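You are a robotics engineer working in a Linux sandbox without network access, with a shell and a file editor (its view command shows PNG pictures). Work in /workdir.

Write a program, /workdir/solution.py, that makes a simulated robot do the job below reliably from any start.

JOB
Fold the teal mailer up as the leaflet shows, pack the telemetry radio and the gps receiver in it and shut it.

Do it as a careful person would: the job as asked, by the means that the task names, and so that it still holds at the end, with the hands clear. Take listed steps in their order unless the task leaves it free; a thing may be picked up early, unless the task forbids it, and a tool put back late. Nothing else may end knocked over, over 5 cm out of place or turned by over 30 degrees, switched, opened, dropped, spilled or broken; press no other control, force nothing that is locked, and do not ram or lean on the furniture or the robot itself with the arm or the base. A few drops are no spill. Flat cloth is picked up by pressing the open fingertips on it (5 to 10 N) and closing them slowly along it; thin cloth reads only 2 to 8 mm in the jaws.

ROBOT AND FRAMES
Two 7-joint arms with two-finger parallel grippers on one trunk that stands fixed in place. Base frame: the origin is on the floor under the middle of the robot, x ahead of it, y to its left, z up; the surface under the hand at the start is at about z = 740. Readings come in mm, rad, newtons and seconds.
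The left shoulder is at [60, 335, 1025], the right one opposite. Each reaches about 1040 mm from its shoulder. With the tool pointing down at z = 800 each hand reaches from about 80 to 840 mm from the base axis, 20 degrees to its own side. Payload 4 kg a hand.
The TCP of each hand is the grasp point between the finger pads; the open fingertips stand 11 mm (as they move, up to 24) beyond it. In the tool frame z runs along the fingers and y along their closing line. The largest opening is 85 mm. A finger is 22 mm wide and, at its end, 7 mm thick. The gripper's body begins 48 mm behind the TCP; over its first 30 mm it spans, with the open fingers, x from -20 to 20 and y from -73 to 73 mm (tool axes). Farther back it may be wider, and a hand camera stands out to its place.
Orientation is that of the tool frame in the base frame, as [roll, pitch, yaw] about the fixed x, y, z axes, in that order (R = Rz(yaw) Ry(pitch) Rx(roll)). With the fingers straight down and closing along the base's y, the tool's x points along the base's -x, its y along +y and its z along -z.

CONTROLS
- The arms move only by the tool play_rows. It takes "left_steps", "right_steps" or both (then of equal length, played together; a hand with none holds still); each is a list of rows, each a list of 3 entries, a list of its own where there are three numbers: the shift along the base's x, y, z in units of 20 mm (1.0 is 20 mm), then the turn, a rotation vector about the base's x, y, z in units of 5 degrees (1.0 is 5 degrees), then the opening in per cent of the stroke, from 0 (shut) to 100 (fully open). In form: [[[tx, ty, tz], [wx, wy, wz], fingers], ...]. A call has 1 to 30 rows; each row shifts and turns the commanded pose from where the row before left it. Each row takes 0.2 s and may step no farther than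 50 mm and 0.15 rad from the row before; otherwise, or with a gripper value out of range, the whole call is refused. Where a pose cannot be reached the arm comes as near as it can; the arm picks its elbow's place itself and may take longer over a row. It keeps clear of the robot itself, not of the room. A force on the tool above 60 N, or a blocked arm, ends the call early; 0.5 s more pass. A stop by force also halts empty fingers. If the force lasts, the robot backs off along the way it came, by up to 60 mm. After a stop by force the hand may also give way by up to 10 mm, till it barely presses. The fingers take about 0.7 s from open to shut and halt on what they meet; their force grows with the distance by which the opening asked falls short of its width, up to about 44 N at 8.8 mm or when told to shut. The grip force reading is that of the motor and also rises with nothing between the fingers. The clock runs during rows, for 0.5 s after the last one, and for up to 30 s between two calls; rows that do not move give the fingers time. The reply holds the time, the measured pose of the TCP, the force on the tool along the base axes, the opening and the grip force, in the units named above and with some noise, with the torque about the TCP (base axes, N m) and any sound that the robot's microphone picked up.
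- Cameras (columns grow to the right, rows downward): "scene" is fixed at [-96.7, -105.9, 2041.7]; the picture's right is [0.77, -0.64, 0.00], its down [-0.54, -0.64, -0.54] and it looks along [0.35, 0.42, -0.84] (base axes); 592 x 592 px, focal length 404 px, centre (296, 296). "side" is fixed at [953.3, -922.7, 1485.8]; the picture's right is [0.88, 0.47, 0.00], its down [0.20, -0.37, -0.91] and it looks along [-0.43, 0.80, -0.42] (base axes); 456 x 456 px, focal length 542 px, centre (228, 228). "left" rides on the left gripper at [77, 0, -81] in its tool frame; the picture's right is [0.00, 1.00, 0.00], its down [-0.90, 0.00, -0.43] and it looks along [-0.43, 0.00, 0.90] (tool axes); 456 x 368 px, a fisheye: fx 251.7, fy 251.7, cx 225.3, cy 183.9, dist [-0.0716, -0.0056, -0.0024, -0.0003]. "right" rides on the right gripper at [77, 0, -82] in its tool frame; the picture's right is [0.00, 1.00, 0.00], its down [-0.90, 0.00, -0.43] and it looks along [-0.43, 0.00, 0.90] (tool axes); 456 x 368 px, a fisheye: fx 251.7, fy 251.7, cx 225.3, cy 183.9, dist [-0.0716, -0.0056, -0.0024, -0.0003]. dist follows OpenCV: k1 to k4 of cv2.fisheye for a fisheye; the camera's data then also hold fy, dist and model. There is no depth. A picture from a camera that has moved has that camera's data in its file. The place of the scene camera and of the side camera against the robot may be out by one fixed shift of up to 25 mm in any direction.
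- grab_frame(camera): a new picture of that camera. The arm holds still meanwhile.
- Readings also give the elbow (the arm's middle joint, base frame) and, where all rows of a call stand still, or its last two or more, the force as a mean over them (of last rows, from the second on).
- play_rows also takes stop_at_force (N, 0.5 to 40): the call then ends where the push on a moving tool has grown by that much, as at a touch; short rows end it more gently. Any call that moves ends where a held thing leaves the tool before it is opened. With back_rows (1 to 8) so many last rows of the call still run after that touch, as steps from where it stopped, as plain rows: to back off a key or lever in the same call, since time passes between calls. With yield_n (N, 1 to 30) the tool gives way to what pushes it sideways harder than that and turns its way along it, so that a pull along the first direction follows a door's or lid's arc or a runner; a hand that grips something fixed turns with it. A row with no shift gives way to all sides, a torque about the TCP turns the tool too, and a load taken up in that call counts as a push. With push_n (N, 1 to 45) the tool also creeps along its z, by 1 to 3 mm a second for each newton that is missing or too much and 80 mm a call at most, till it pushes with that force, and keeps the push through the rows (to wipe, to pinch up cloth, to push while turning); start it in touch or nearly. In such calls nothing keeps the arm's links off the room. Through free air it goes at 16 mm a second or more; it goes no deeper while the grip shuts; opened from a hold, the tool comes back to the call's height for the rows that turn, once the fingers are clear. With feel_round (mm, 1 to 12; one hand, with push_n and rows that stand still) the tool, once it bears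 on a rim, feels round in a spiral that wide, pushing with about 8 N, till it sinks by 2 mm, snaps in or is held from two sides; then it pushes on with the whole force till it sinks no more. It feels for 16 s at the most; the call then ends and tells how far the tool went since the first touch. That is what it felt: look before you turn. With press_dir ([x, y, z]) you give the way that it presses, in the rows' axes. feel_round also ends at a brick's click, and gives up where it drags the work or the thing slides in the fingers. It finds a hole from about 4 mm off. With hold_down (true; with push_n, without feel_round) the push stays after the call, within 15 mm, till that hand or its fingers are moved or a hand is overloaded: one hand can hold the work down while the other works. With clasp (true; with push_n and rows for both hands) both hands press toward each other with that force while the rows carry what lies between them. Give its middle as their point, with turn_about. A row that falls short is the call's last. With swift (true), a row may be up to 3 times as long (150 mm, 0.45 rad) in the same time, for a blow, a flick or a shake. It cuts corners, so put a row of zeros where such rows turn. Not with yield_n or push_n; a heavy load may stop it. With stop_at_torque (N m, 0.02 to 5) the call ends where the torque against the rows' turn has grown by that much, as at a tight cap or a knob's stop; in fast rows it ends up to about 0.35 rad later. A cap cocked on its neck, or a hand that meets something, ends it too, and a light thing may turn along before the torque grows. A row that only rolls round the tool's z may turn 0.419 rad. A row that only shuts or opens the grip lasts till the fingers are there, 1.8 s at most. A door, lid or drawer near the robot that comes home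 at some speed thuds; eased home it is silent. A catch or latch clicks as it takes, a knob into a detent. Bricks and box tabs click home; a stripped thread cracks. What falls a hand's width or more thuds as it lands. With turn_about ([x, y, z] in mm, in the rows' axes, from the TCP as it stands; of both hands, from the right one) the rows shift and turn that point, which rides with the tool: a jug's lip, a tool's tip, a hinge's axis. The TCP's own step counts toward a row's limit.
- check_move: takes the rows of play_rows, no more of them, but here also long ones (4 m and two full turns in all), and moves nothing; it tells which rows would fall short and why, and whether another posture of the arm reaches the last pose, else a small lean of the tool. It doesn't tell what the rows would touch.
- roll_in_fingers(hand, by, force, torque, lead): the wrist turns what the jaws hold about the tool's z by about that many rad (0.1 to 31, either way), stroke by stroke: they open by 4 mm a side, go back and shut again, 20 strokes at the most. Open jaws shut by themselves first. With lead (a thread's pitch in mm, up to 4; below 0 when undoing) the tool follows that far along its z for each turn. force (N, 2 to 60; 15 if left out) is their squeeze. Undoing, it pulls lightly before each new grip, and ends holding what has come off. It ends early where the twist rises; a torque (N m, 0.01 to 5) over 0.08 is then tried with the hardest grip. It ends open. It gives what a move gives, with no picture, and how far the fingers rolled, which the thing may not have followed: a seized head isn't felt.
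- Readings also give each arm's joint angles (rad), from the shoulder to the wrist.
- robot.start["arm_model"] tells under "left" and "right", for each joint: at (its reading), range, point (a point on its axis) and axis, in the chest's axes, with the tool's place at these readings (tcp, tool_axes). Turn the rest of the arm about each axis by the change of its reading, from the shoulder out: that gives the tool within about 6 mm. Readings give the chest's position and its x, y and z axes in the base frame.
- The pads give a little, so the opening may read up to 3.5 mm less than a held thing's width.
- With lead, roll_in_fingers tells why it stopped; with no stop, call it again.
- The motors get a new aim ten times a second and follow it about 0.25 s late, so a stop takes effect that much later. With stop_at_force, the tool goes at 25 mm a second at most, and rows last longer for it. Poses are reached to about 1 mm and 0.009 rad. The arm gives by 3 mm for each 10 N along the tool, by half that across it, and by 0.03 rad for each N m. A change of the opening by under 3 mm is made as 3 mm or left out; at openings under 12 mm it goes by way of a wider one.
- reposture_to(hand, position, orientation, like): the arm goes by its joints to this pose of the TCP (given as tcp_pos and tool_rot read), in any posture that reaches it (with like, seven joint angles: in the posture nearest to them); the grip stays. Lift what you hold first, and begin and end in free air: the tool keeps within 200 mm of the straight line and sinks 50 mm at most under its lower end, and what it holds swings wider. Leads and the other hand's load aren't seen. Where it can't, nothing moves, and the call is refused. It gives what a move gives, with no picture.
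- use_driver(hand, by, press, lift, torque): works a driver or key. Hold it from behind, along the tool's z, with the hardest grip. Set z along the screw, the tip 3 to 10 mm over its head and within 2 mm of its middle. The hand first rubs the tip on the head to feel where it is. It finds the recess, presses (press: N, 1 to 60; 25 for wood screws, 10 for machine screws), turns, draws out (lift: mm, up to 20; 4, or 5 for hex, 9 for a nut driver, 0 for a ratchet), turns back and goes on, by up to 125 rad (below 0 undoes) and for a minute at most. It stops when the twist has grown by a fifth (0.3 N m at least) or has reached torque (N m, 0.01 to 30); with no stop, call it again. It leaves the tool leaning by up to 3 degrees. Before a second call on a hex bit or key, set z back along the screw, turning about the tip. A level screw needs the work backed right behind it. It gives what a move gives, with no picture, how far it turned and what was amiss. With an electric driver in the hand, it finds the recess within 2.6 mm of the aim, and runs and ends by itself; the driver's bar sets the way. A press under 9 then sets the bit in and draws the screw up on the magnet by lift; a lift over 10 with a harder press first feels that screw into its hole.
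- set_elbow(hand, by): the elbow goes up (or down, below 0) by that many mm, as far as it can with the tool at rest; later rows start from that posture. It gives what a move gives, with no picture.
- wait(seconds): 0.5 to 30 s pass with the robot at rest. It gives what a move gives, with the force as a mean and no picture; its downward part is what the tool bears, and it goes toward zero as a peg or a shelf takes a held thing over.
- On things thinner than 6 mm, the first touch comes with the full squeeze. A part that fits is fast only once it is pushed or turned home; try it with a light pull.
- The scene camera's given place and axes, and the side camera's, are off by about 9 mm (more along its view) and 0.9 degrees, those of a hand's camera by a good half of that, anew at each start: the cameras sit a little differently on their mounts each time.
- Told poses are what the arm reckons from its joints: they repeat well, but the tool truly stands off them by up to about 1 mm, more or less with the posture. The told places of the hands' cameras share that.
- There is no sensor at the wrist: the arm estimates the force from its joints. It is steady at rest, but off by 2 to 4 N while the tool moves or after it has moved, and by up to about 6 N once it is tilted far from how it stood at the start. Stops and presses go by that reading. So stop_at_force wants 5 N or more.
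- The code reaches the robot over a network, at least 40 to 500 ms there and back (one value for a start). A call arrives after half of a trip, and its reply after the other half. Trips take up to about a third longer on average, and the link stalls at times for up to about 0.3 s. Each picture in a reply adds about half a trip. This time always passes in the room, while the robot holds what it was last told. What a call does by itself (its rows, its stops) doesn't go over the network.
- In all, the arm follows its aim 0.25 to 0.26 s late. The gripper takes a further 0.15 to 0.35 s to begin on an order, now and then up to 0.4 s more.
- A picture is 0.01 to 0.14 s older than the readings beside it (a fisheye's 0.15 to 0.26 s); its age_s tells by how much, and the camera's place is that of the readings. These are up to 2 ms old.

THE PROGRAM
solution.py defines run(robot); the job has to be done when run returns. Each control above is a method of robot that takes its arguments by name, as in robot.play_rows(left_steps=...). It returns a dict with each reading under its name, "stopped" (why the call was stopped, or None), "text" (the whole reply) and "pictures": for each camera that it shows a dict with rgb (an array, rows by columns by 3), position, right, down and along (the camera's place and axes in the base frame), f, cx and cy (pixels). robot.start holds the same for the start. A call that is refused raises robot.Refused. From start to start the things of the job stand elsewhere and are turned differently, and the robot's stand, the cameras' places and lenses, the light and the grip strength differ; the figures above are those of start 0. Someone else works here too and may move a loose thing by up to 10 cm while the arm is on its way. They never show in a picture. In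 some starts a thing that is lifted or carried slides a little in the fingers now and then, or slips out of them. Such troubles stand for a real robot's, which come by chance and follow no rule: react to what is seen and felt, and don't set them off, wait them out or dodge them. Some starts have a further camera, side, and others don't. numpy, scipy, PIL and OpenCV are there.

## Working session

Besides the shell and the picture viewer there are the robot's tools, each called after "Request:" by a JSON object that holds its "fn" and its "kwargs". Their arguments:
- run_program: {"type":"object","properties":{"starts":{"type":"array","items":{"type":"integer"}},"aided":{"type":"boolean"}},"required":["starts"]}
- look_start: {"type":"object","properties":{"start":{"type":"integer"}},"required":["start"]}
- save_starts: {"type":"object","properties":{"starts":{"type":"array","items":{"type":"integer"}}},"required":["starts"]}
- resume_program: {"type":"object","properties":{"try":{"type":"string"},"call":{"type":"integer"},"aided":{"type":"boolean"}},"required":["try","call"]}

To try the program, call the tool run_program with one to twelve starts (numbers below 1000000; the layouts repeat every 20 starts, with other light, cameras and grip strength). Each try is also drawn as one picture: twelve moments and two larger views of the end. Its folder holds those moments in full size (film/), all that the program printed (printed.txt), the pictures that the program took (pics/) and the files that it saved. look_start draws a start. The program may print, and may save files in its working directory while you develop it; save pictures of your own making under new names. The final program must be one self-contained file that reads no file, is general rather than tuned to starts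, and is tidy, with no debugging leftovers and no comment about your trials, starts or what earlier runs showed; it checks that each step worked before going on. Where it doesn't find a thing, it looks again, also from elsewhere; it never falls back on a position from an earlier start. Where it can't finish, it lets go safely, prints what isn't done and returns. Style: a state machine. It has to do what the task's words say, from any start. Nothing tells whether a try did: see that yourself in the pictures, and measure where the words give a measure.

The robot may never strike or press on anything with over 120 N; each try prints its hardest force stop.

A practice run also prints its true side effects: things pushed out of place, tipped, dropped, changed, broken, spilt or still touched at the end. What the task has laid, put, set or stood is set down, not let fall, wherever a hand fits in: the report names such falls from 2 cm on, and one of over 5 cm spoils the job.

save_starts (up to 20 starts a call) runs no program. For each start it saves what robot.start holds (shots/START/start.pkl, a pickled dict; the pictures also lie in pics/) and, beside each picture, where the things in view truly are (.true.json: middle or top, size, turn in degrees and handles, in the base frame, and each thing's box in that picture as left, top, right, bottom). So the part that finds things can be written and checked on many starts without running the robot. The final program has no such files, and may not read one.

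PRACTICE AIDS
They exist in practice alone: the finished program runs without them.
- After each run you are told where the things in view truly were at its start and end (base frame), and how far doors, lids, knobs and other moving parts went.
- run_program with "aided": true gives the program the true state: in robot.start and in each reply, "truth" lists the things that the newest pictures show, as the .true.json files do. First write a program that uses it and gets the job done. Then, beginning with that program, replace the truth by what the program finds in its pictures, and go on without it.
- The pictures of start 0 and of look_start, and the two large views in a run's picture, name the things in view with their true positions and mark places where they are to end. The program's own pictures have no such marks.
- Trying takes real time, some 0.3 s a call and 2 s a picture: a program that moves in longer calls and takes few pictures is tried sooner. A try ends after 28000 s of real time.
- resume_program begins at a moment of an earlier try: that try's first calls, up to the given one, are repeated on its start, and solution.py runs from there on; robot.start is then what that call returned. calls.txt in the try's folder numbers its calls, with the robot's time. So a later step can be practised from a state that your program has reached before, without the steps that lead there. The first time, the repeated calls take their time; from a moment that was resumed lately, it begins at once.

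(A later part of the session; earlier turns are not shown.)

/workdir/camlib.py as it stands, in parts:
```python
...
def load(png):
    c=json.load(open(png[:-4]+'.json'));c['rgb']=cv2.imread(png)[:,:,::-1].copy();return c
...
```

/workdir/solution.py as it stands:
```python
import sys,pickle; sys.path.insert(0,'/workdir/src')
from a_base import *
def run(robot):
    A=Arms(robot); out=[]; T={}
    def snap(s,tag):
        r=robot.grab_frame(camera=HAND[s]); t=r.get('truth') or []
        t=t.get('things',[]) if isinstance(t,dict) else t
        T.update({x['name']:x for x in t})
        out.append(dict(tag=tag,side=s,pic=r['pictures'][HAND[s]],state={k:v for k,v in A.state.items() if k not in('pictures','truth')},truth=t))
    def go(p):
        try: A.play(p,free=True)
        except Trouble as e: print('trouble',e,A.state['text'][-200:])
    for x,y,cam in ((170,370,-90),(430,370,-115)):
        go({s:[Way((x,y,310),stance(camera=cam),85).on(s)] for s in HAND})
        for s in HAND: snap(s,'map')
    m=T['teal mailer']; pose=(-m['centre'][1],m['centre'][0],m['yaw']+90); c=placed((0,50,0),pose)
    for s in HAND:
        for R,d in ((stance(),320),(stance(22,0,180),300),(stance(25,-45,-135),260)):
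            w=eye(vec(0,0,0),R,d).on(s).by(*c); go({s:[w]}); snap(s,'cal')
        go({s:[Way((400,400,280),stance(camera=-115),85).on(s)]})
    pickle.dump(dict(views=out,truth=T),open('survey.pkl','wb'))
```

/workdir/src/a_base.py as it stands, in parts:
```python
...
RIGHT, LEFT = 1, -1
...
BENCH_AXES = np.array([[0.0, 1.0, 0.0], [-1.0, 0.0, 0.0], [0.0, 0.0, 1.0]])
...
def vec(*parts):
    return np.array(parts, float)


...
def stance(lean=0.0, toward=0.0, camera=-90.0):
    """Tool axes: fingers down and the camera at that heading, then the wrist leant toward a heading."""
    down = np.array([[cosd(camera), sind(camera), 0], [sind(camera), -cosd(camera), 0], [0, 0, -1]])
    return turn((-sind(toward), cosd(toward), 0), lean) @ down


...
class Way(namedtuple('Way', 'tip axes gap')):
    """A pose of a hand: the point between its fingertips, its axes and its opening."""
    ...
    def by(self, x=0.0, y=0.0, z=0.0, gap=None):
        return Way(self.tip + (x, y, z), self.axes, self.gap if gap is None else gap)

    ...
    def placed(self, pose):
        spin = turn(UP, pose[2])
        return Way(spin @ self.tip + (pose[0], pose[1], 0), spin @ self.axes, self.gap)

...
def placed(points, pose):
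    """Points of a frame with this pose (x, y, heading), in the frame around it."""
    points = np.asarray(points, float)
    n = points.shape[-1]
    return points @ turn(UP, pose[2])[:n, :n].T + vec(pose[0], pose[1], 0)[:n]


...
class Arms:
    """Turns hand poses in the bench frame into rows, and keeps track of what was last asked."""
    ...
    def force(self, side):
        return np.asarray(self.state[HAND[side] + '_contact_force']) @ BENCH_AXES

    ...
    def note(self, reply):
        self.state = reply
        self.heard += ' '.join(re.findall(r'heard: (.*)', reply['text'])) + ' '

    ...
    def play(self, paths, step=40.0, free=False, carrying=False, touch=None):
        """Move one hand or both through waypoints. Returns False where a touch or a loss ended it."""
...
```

View /workdir/v/a.png

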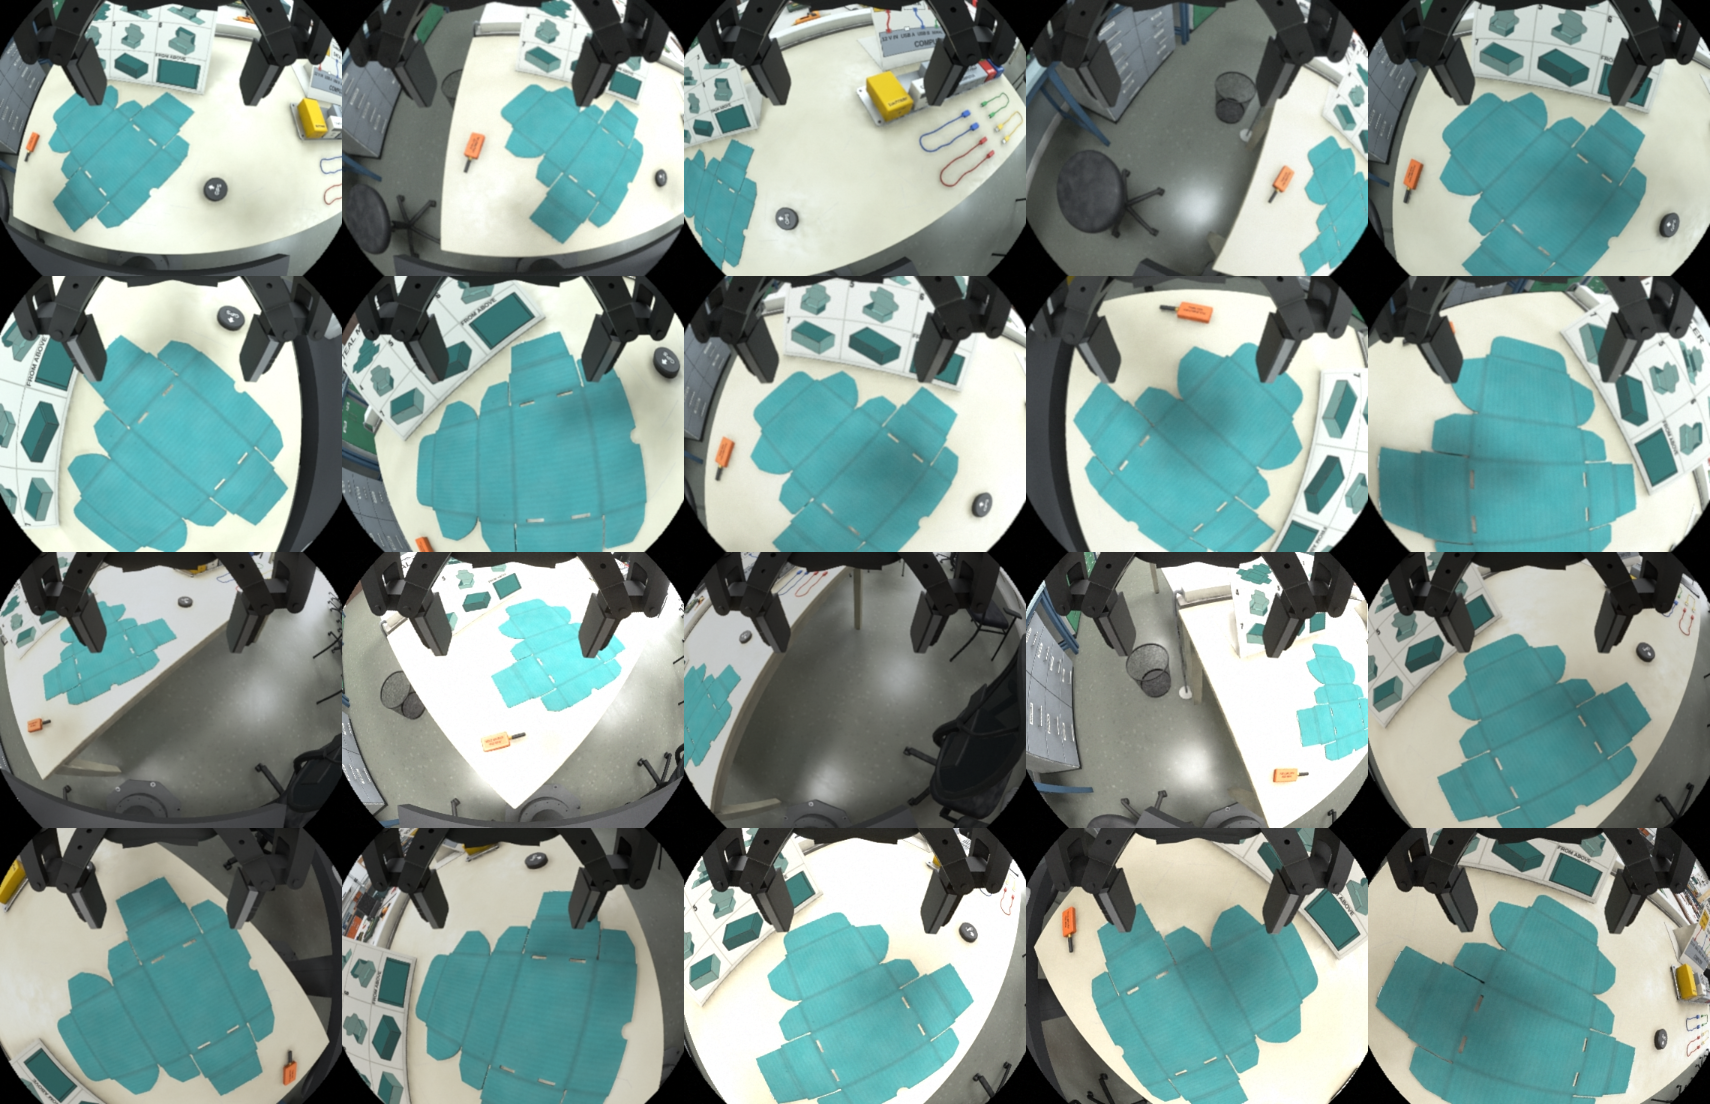

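```bash
cd /workdir && cat > v/m2.py <<'E'
import sys,pickle,cv2,numpy as np
ims=[]
for s in (1,3,4,5,6,7,8,9):
    d=pickle.load(open(f'runs/028_start{s}/survey.pkl','rb'))
    ims.append(np.hstack([cv2.resize(np.ascontiguousarray(d['views'][i]['pic']['rgb'][::-1,::-1,::-1]),(285,230)) for i in (1,0,2)]))
cv2.imwrite('v/a.png',np.vstack([np.hstack(ims[i:i+2]) for i in range(0,8,2)]))
E
python3 v/m2.py; cat summ.py; python3 summ.py
```

```text
import json,glob,pickle,numpy as np
for s in range(20):
    d=pickle.load(open(f'shots/{s}/start.pkl','rb'))
    T={}
    for f in glob.glob(f'shots/{s}/pics/*.true.json'):
        for t in json.load(open(f))['things']: T[t['name']]=t
    m=T['teal mailer']
    print(s,m['centre'],m['size'],m['yaw'],'inside',T['teal mailer inside']['size'],'radio',T['telemetry radio']['centre'],T['telemetry radio']['size'],T['telemetry radio']['yaw'],'gps',T['gps receiver']['centre'],T['gps receiver']['size'],list(d['pictures']),[k for k in T if not k.startswith('teal')][2:])
    print('    L',d['left_tcp_pos'],'R',d['right_tcp_pos'],d['chest position'])
0 [433.0, -46.0, 741.0] [176.0, 108.0, 3.0] -42.0 inside [132.0, 81.0] radio [450.0, 255.0, 748.0] [95.0, 32.0, 16.0] 165.0 gps [362.0, -260.0, 748.0] [52.0, 52.0, 16.0] ['scene', 'right', 'left', 'side'] []
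    L [521.9, 150.7, 973.7] R [471.7, -270.1, 1016.8] [0.1, -0.1, 1024.9]
1 [426.0, 43.0, 741.0] [176.0, 108.0, 3.0] -78.0 inside [132.0, 81.0] radio [511.0, 325.0, 748.0] [95.0, 32.0, 16.0] -122.0 gps [443.0, -304.0, 748.0] [52.0, 52.0, 16.0] ['scene', 'right', 'left', 'side'] []
    L [418.6, 189.6, 1077.6] R [434.6, -149.6, 1057.5] [-0.2, -0.0, 1024.8]
2 [584.0, 25.0, 741.0] [176.0, 108.0, 3.0] -62.0 inside [132.0, 81.0] radio [368.0, 195.0, 748.0] [95.0, 32.0, 16.0] -73.0 gps [807.0, -212.0, 748.0] [52.0, 52.0, 16.0] ['scene', 'right', 'left', 'side'] ['leaflet']
    L [512.3, 181.6, 1013.3] R [418.3, -190.9, 1072.5] [-0.1, -0.0, 1024.8]
3 [414.0, -33.0, 741.0] [176.0, 108.0, 3.0] -112.0 inside [132.0, 81.0] radio [481.0, 231.0, 748.0] [95.0, 32.0, 16.0] -25.0 gps [515.0, -328.0, 748.0] [52.0, 52.0, 16.0] ['scene', 'right', 'left', 'side'] []
    L [436.6, 146.2, 1063.5] R [495.4, -292.8, 992.6] [0.0, -0.1, 1024.7]
4 [573.0, 41.0, 741.0] [176.0, 108.0, 3.0] 25.0 inside [132.0, 81.0] radio [707.0, 335.0, 748.0] [95.0, 32.0, 16.0] -61.0 gps [646.0, -132.0, 748.0] [52.0, 52.0, 16.0] ['scene', 'right', 'left', 'side'] []
    L [506.1, 349.0, 1054.6] R [516.8, -167.8, 1026.9] [0.0, 0.0, 1024.9]
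5 [502.0, 51.0, 741.0] [176.0, 108.0, 3.0] -88.0 inside [132.0, 81.0] radio [673.0, 293.0, 748.0] [95.0, 32.0, 16.0] 66.0 gps [495.0, -283.0, 748.0] [52.0, 52.0, 16.0] ['scene', 'right', 'left', 'side'] []
    L [496.1, 221.9, 979.6] R [502.4, -207.3, 1036.7] [-0.1, 0.0, 1024.6]
6 [538.0, -125.0, 741.0] [176.0, 108.0, 3.0] 57.0 inside [132.0, 81.0] radio [594.0, 179.0, 748.0] [95.0, 32.0, 16.0] -71.0 gps [558.0, -343.0, 748.0] [52.0, 52.0, 16.0] ['scene', 'right', 'left', 'side'] []
    L [459.9, 586.0, 1027.0] R [517.1, -355.0, 992.7] [0.0, -0.2, 1024.9]
7 [453.0, -107.0, 741.0] [176.0, 108.0, 3.0] 140.0 inside [132.0, 81.0] radio [547.0, 89.0, 748.0] [95.0, 32.0, 16.0] -156.0 gps [495.0, -412.0, 748.0] [52.0, 52.0, 16.0] ['scene', 'right', 'left', 'side'] []
    L [451.9, 84.4, 1046.4] R [492.6, -408.3, 983.0] [-0.2, -0.1, 1024.9]
8 [535.0, 170.0, 741.0] [176.0, 108.0, 3.0] -141.0 inside [132.0, 81.0] radio [590.0, 368.0, 748.0] [95.0, 32.0, 16.0] 14.0 gps [492.0, -306.0, 748.0] [52.0, 52.0, 16.0] ['scene', 'right', 'left', 'side'] []
    L [509.1, 368.4, 991.4] R [442.3, -125.7, 1059.9] [-0.2, -0.0, 1024.7]
9 [493.0, 52.0, 741.0] [176.0, 108.0, 3.0] -97.0 inside [132.0, 81.0] radio [593.0, 336.0, 748.0] [95.0, 32.0, 16.0] -71.0 gps [533.0, -284.0, 748.0] [52.0, 52.0, 16.0] ['scene', 'right', 'left', 'side'] []
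    L [474.8, 264.2, 1071.8] R [447.4, -106.1, 1049.2] [-0.1, 0.0, 1024.8]
10 [403.0, 94.0, 741.0] [176.0, 108.0, 3.0] 147.0 inside [132.0, 81.0] radio [481.0, 309.0, 748.0] [95.0, 32.0, 16.0] -92.0 gps [413.0, -278.0, 748.0] [52.0, 52.0, 16.0] ['scene', 'right', 'left', 'side'] []
    L [556.4, 337.1, 981.8] R [451.7, -84.0, 1053.1] [0.2, 0.1, 1024.8]
11 [532.0, -214.0, 741.0] [176.0, 108.0, 3.0] -34.0 inside [132.0, 81.0] radio [455.0, 177.0, 748.0] [95.0, 32.0, 16.0] 117.0 gps [597.0, -456.0, 748.0] [52.0, 52.0, 16.0] ['scene', 'right', 'left', 'side'] []
    L [457.9, 47.1, 975.6] R [396.3, -422.9, 1040.2] [-0.2, 0.1, 1024.8]
12 [429.0, 70.0, 741.0] [176.0, 108.0, 3.0] -72.0 inside [132.0, 81.0] radio [549.0, 310.0, 748.0] [95.0, 32.0, 16.0] 161.0 gps [694.0, -42.0, 748.0] [52.0, 52.0, 16.0] ['scene', 'right', 'left', 'side'] []
    L [532.2, 433.8, 1020.3] R [459.2, -586.8, 1042.0] [-0.0, -0.2, 1025.0]
13 [537.0, -39.0, 741.0] [176.0, 108.0, 3.0] -115.0 inside [132.0, 81.0] radio [473.0, 221.0, 748.0] [95.0, 32.0, 16.0] 11.0 gps [551.0, -268.0, 748.0] [52.0, 52.0, 16.0] ['scene', 'right', 'left', 'side'] []
    L [446.0, 112.4, 1051.7] R [536.2, -324.7, 984.1] [0.0, -0.0, 1024.8]
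14 [570.0, -25.0, 741.0] [176.0, 108.0, 3.0] -132.0 inside [132.0, 81.0] radio [525.0, 203.0, 748.0] [95.0, 32.0, 16.0] -58.0 gps [625.0, -354.0, 748.0] [52.0, 52.0, 16.0] ['scene', 'right', 'left', 'side'] []
    L [511.9, 182.3, 998.0] R [473.1, -267.2, 1047.5] [0.0, 0.1, 1024.7]
15 [502.0, -68.0, 741.0] [176.0, 108.0, 3.0] -69.0 inside [132.0, 81.0] radio [581.0, 179.0, 748.0] [95.0, 32.0, 16.0] -18.0 gps [528.0, -351.0, 748.0] [52.0, 52.0, 16.0] ['scene', 'right', 'left', 'side'] []
    L [442.0, 129.4, 1075.6] R [480.7, -253.9, 1041.3] [-0.1, 0.0, 1024.8]
16 [566.0, -51.0, 741.0] [176.0, 108.0, 3.0] -152.0 inside [132.0, 81.0] radio [714.0, 232.0, 748.0] [95.0, 32.0, 16.0] 149.0 gps [458.0, -308.0, 748.0] [52.0, 52.0, 16.0] ['scene', 'right', 'left', 'side'] []
    L [517.4, 166.1, 1011.5] R [490.9, -305.2, 977.6] [-0.1, -0.2, 1024.6]
17 [579.0, 80.0, 741.0] [176.0, 108.0, 3.0] 160.0 inside [132.0, 81.0] radio [491.0, 300.0, 748.0] [95.0, 32.0, 16.0] -59.0 gps [608.0, -241.0, 748.0] [52.0, 52.0, 16.0] ['scene', 'right', 'left', 'side'] []
    L [482.9, 248.1, 1038.7] R [441.4, -127.8, 1064.4] [-0.1, 0.0, 1024.7]
18 [336.0, 109.0, 741.0] [176.0, 108.0, 3.0] -67.0 inside [132.0, 81.0] radio [403.0, 397.0, 748.0] [95.0, 32.0, 16.0] 40.0 gps [549.0, -101.0, 748.0] [52.0, 52.0, 16.0] ['scene', 'right', 'left', 'side'] ['leaflet']
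    L [536.2, 528.9, 1018.9] R [455.1, -66.4, 1025.2] [0.0, 0.1, 1024.7]
19 [379.0, 10.0, 741.0] [176.0, 108.0, 3.0] -97.0 inside [132.0, 81.0] radio [421.0, 246.0, 748.0] [95.0, 32.0, 16.0] -126.0 gps [548.0, -338.0, 748.0] [52.0, 52.0, 16.0] ['scene', 'right', 'left', 'side'] []
    L [498.1, 216.8, 1002.9] R [504.8, -201.4, 988.8] [0.1, -0.1, 1024.9]
```

View /workdir/v/a.png

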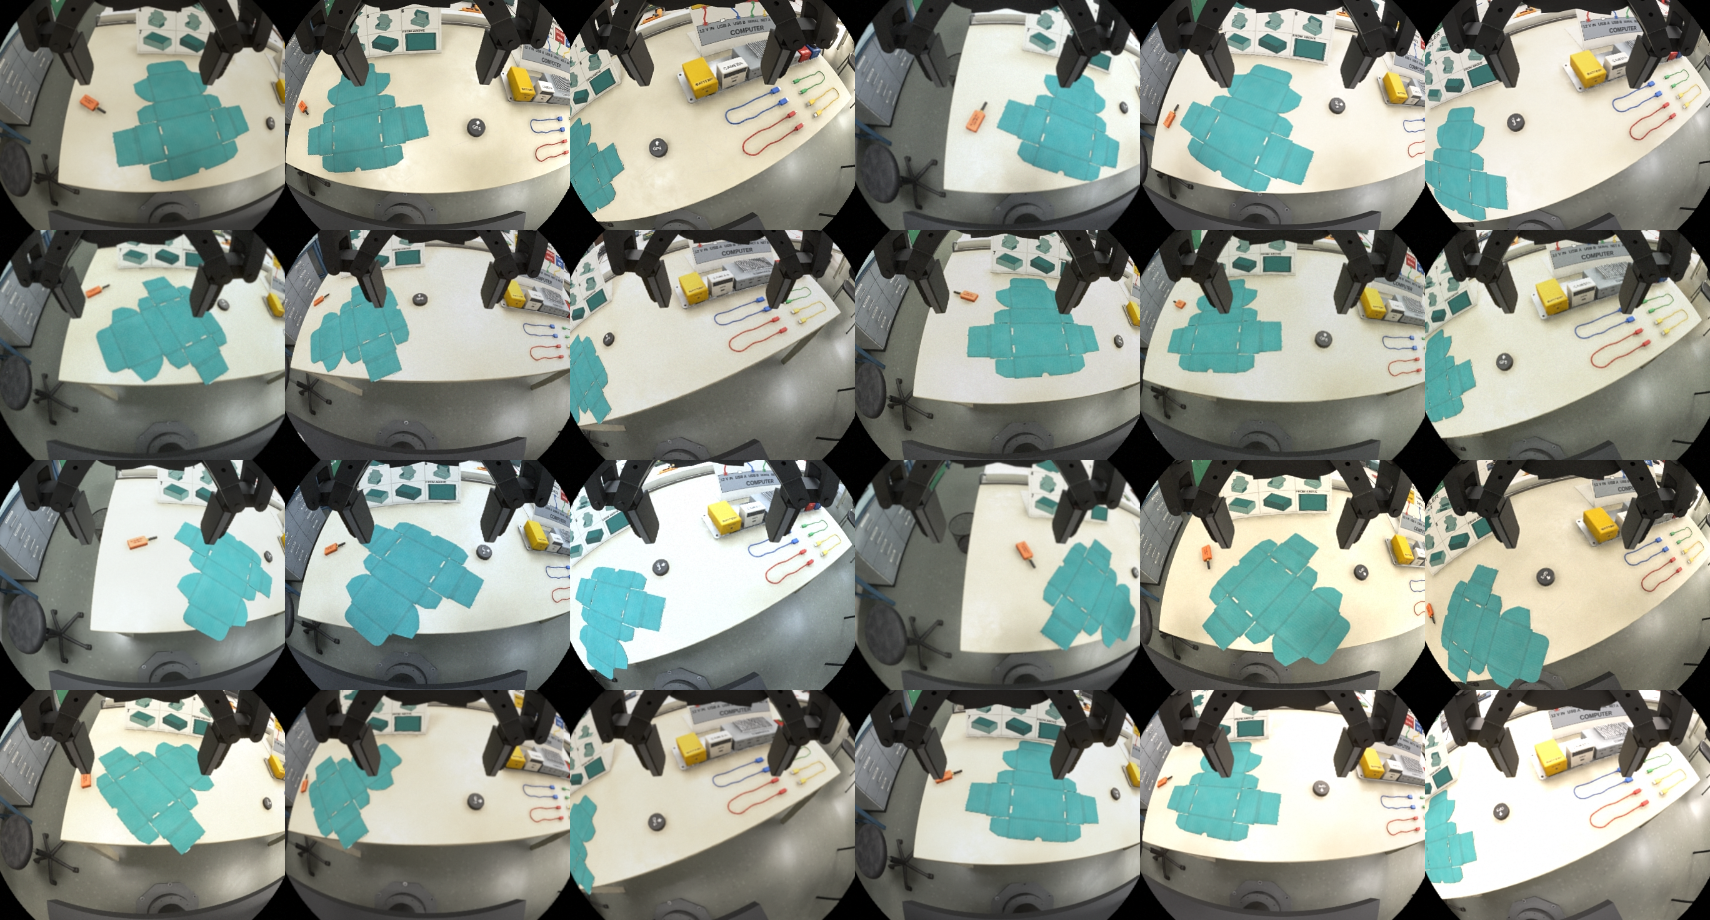

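```bash
cd /workdir && grep -l -i -E "rot|turn|spin" runs/00*/solution.py runs/01[0-2]*/solution.py; cat runs/002_start0/solution.py | head -40; cat runs/002_start0/printed.txt | cut -c1-170 | head -30
```

```text
runs/002_start0/solution.py
runs/004_start5/solution.py
runs/005_start5/solution.py
runs/006_start5/solution.py
runs/007_start5/solution.py
runs/008_start5/solution.py
runs/009_start5/solution.py
runs/010_start5/solution.py
runs/011_start5/solution.py
runs/012_start25/solution.py
runs/012_start45/solution.py
runs/012_start5/solution.py
runs/012_start9/solution.py
import numpy as np, pickle, os, sys
from scipy.spatial.transform import Rotation as Rot
def run(robot):
    print(os.getcwd(), os.listdir('.'), os.path.exists('/workdir/summ.py'))
    st={'r':robot.start}
    def pose(h):
        r=st['r']; return np.array(r[h+'_tcp_pos']),Rot.from_euler('xyz',r[h+'_tool_rot'])
    def move(h,p,R,g=100):
        p0,R0=pose(h); d=np.array(p)-p0; w=(R*R0.inv()).as_rotvec()
        n=int(max(np.linalg.norm(d)/40,np.linalg.norm(w)/0.13,1))+1
        rows=[[list(d/n/20),list(np.degrees(w)/n/5),g]]*n
        while rows:
            r=robot.play_rows(**{h+'_steps':rows[:30]}); rows=rows[30:]; st['r']=r
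        print(h,np.round(p),r[h+'_tcp_pos'],r['stopped'],list(r['pictures']),r['time_s'])
        return r
    down=Rot.from_euler('xyz',[np.pi,0,np.pi])
    out=[]
    def snap(h):
        r=robot.grab_frame(camera=h); out.append((r['pictures'][h],pose(h)[0],pose(h)[1].as_matrix()))
        return r
    move('right',[400,-400,1050],down)
    tilt=Rot.from_euler('y',-40,degrees=True)*down
    for y in (160,30,-100):
        for z,x in ((930,640),(830,600)):
            r=move('left',[x,y,z],tilt,100); r2=snap('left')
    print(r['text']); print(r2['text']); print(r2.keys())
    for p in ([433,-46],[540,80],[350,50],[560,-130],[420,-130]):
        move('left',[p[0]-10,p[1],880],down,100); snap('left')
    move('left',[430,255,820],down,100); snap('left')
    move('left',[430,255,820],down,0); snap('left')
    move('left',[430,255,820],down,50); snap('left')
    move('right',[350,-260,820],down,100); snap('right')
    pickle.dump(out,open('snaps.pkl','wb'))
/workdir/runs/002_start0 ['.link', 'solution.py', 'printed.txt', 'pics'] True
right [ 400 -400 1050] [399.8, -400.7, 1049.6] None [] 1.5
left [640 160 930] [639.8, 159.9, 929.5] None [] 3.5
left [600 160 830] [600.8, 159.3, 830.1] None [] 5.6
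left [640  30 930] [639.0, 30.9, 929.2] None [] 7.7
left [600  30 830] [600.0, 29.1, 830.7] None [] 9.1
left [ 640 -100  930] [640.0, -99.6, 930.1] None [] 11.0
left [ 600 -100  830] [600.6, -99.5, 830.7] None [] 12.4
time_s: 12.4
left_tcp_pos: [600.6, -99.5, 830.7]
left_tool_rot: [-3.134, 0.7, -3.136]
left_contact_force: [-1.5, 0.6, 2.1]
left_moment: [-0.01, 0.03, 0.1]
left_width: 85.3
left_finger_force: 0.1
left_joint angles: [0.81, 0.897, -0.152, 1.466, 1.23, 0.679, 1.292]
left_elbow: [289.9, 96.0, 1287.9]
right_tcp_pos: [400.1, -400.3, 1049.6]
right_tool_rot: [3.14, 0.0, 3.141]
right_contact_force: [-0.3, -1.0, -0.6]
right_moment: [0.12, -0.07, 0.09]
right_width: 85.3
right_finger_force: 0.0
right_joint angles: [-1.223, 0.637, -1.696, 1.709, 0.632, 1.534, 2.609]
right_elbow: [131.8, -565.1, 1367.0]
left joints allow a turn about the tool's z of: [1.745, -6.109]
chest position: [0.1, -0.1, 1024.9]
chest axes: [[1.0, 0.0, 0.0], [0.0, 1.0, 0.0], [0.0, 0.0, 1.0]]
taken
dict_keys(['stopped', 'text', 'taken', 'truth', 'pictures'])
```

```bash
cd /workdir && cat > solution.py <<'E'
import sys,pickle; sys.path.insert(0,'/workdir/src')
from a_base import *
np.set_printoptions(precision=1,suppress=True,linewidth=200)
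def run(robot):
    A=Arms(robot); f=open('log.txt','w')
    def pose():
        T={x['name']:x for x in A.state['truth']} if not isinstance(A.state['truth'],dict) else {x['name']:x for x in A.state['truth']['things']}
        m=T['teal mailer']; return vec(-m['centre'][1],m['centre'][0],m['yaw']+90)
    A.play({LEFT:[Way((-300,400,250),stance(),85)]},free=True)
    def stroke(N,d,a,step,cam=-135,gap=85,tw=0.13):
        p=pose(); c=placed((0,20),p); R=stance(camera=cam-a/2); w=Way((*c,2.7),R,gap)
        A.play({RIGHT:[w.by(z=60),w.by(z=6)]},free=True)
        A.play({RIGHT:[w.by(z=-N*.45)]*2},step=4); F0=A.force(RIGHT); p0=pose()
        n=int(max(np.hypot(*d)/step,abs(np.radians(a))/tw))+1
        row=[(BENCH_AXES@vec(*d,0)/n/20).tolist(),[0,0,a/n/5],100*gap/85]
        A.note(robot.play_rows(right_steps=[row]*n)); F1=A.force(RIGHT)
        e=Way((*(c+d),2.7-N*.45),stance(camera=cam+a/2),gap); A.aim[RIGHT]=e
        A.play({RIGHT:[e.by(z=40)]},free=True); p1=pose()
        print(N,d,a,'step',step,tw,'F',F0,F1,'press moved',p0-p,'got',placed((0,20),p1)-c,p1[2]-p0[2],file=f,flush=True)
    stroke(10,(0,0),40,12); stroke(20,(0,0),-40,12); stroke(20,(0,0),40,12,tw=.4); stroke(6,(0,0),-40,12,tw=.4)
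    stroke(10,(0,-60),0,12); stroke(10,(0,60),0,30); stroke(20,(0,-60),0,30); stroke(20,(0,60),0,12); stroke(6,(0,-60),0,12)
    stroke(10,(40,40),30,12)
E
```

```text
(no output)
```

Request:
{"fn": "run_program", "kwargs": {"starts": [5], "aided": true}}

```text
start 5: the program ran to its end; ended at 56 s after 43 calls; force stops 0; side effects: none; picture: runs/029_start5/film.png
truly, at the start (base frame, mm): teal mailer middle [502.0, 51.0, 741.0], turned -88.0 degrees; telemetry radio middle [673.0, 293.0, 748.0], turned 66.0 degrees; teal mailer inside top [506.0, 51.0, 743.0], turned -88.0 degrees; gps receiver middle [495.0, -283.0, 748.0], turned -111.0 degrees; teal mailer left inner wall middle [495.0, 234.0, 741.0], turned to 0.0 degrees (shut 90.0, open 0.0); teal mailer left wall top middle [496.0, 202.0, 741.0], turned to 0.0 degrees (shut 90.0, open 0.0); teal mailer left outer wall middle [498.0, 169.0, 741.0], turned to -0.0 degrees (shut 90.0, open 0.0); teal mailer left back ear middle [580.0, 163.0, 741.0], turned to 0.0 degrees (shut 90.0, open 0.0); teal mailer left front ear middle [416.0, 156.0, 741.0], turned to -0.0 degrees (shut 90.0, open 0.0); teal mailer left lid wing middle [664.0, 156.0, 741.0], turned to 0.0 degrees (shut 90.0, open 0.0); teal mailer right inner wall middle [509.0, -132.0, 741.0], turned to 0.0 degrees (shut 90.0, open 0.0); teal mailer back wall middle [586.0, 54.0, 741.0], turned to -0.0 degrees (shut 90.0, open 0.0); teal mailer front wall middle [419.0, 48.0, 741.0], turned to 0.0 degrees (shut 90.0, open 0.0); teal mailer right wall top middle [508.0, -100.0, 741.0], turned to 0.0 degrees (shut 90.0, open 0.0); teal mailer right outer wall middle [507.0, -67.0, 741.0], turned to -0.0 degrees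 (shut 90.0, open 0.0); teal mailer lid middle [668.0, 57.0, 741.0], turned to -0.0 degrees (shut 90.0, open 0.0)
truly, at the end (base frame, mm): teal mailer middle [506.0, 27.0, 742.0], turned -76.0 degrees; telemetry radio middle [673.0, 293.0, 748.0], turned 66.0 degrees; teal mailer inside top [510.0, 28.0, 743.0], turned -76.0 degrees; gps receiver middle [495.0, -283.0, 748.0], turned -111.0 degrees; teal mailer back wall middle [587.0, 48.0, 741.0], turned to -0.0 degrees (shut 90.0, open 0.0); teal mailer right outer wall middle [536.0, -88.0, 742.0], turned to 0.0 degrees (shut 90.0, open 0.0); teal mailer right back ear middle [613.0, -58.0, 742.0], turned to 0.1 degrees (shut 90.0, open 0.0); teal mailer front wall middle [426.0, 6.0, 742.0], turned to 0.1 degrees (shut 90.0, open 0.0); teal mailer left back ear middle [559.0, 152.0, 742.0], turned to 0.1 degrees (shut 90.0, open 0.0); teal mailer left outer wall middle [477.0, 141.0, 742.0], turned to 0.0 degrees (shut 90.0, open 0.0); teal mailer right wall top middle [544.0, -119.0, 742.0], turned to 0.0 degrees (shut 90.0, open 0.0); teal mailer lid middle [667.0, 68.0, 742.0], turned to 0.0 degrees (shut 90.0, open 0.0); teal mailer right front ear middle [454.0, -99.0, 742.0], turned to 0.1 degrees (shut 90.0, open 0.0); teal mailer right lid wing middle [692.0, -27.0, 742.0], turned to 0.0 degrees (shut 90.0, open 0.0); teal mailer left front ear middle [400.0, 111.0, 742.0], turned to 0.1 degrees (shut 90.0, open 0.0); teal mailer left wall top middle [469.0, 173.0, 742.0], turned to -0.0 degrees (shut 90.0, open 0.0)
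truly, parts that move: teal mailer left inner wall turns from 90 (shut) to 0 (open) degrees: 0 at the start, 0 to 0 on the way, 0 at the end; teal mailer left wall top turns from 90 (shut) to 0 (open) degrees: 0 at the start, 0 to 0 on the way, -0 at the end; teal mailer left outer wall turns from 90 (shut) to 0 (open) degrees: -0 at the start, -0 to -0 on the way, 0 at the end; teal mailer left back ear turns from 90 (shut) to 0 (open) degrees: 0 at the start, 0 to 0.1 on the way, 0.1 at the end; teal mailer left front ear turns from 90 (shut) to 0 (open) degrees: -0 at the start, -0 to 0.1 on the way, 0.1 at the end; teal mailer left lid wing turns from 90 (shut) to 0 (open) degrees: 0 at the start, 0 to 0 on the way, 0 at the end; teal mailer right inner wall turns from 90 (shut) to 0 (open) degrees: 0 at the start, 0 to 0 on the way, 0 at the end; teal mailer back wall turns from 90 (shut) to 0 (open) degrees: -0 at the start, -0 to -0 on the way, -0 at the end
```

```bash
cd /workdir && ./ll
```

```text
10 (0, 0) 40 step 12 0.13 F [ 1.6 -0.2  6.7] [-1.   0.5  5.9] press moved [0. 0. 0.] got [5.3 6. ] 2.0
20 (0, 0) -40 step 12 0.13 F [ 3.4 -1.1 13.5] [0.4 1.4 9.9] press moved [0. 0. 0.] got [-4.7 -2. ] -1.0
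20 (0, 0) 40 step 12 0.4 F [ 0.3 -2.8 12.2] [-0.6  0.6 10.9] press moved [-1.  1.  0.] got [0.7 4. ] 1.0
6 (0, 0) -40 step 12 0.4 F [ 0.2 -0.9  6.2] [-0.1  0.4  5.8] press moved [0. 0. 0.] got [ 0.3 -1. ] -1.0
10 (0, -60) 0 step 12 0.13 F [ 0.7 -0.7  6.5] [0.6 2.6 5.4] press moved [0. 0. 0.] got [ -3. -40.] 0.0
10 (0, 60) 0 step 30 0.13 F [ 2.2 -1.   9.2] [ 0.  -4.7 12.1] press moved [0. 0. 0.] got [ 1. 43.] 0.0
20 (0, -60) 0 step 30 0.13 F [ 3.9 -2.5 15.7] [ 1.2  4.7 12.7] press moved [-1.  0.  0.] got [ -4.3 -45. ] 1.0
20 (0, 60) 0 step 12 0.13 F [ 4.1 -1.6 13.4] [-0.2 -3.9 11.4] press moved [0. 0. 0.] got [ 1. 52.] 0.0
6 (0, -60) 0 step 12 0.13 F [0.2 0.1 7.2] [0.1 4.1 5.2] press moved [0. 0. 1.] got [ -3.3 -42. ] 0.0
10 (40, 40) 30 step 12 0.13 F [1.8 1.  7.6] [-2.3  0.4  7. ] press moved [0. 0. 0.] got [26.9 28.5] 9.0
```

```bash
cd /workdir && ls runs/02[2-7]*/pics | grep -E "png|:" | grep -v side | tr '\n' ' '; python3 - <<'E'
import cv2,numpy as np,glob
fs=['runs/027_start5/pics/253_left.png','runs/027_start5/pics/276_right.png','runs/027_start5/pics/289_left.png']
fs+=sorted(glob.glob('runs/02[34]*/pics/*_[lr]*.png'))[-3:]
print(fs)
ims=[cv2.resize(cv2.imread(f)[::-1,::-1],(570,460),interpolation=cv2.INTER_CUBIC) for f in fs]
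cv2.imwrite('v/a.png',np.vstack([np.hstack(ims[:3]),np.hstack(ims[3:6])]))
E
```

```text
runs/022_start5/pics: 208_left.png 220_right.png 221_left.png runs/023_start5/pics: 223_left.png 224_left.png 227_scene.png 244_left.png 250_right.png 257_right.png 267_right.png 268_left.png runs/024_start5/pics: 224_left.png 225_left.png 228_scene.png 257_left.png 265_left.png 275_right.png 276_left.png runs/025_start5/pics: 224_left.png 225_left.png 228_scene.png 261_left.png 268_left.png 280_right.png 281_left.png runs/026_start5/pics: 252_left.png 262_scene.png 266_left.png 276_left.png 288_right.png 289_left.png runs/027_start5/pics: 253_left.png 266_right.png 276_right.png 288_right.png 289_left.png ['runs/027_start5/pics/253_left.png', 'runs/027_start5/pics/276_right.png', 'runs/027_start5/pics/289_left.png', 'runs/024_start5/pics/265_left.png', 'runs/024_start5/pics/275_right.png', 'runs/024_start5/pics/276_left.png']
```

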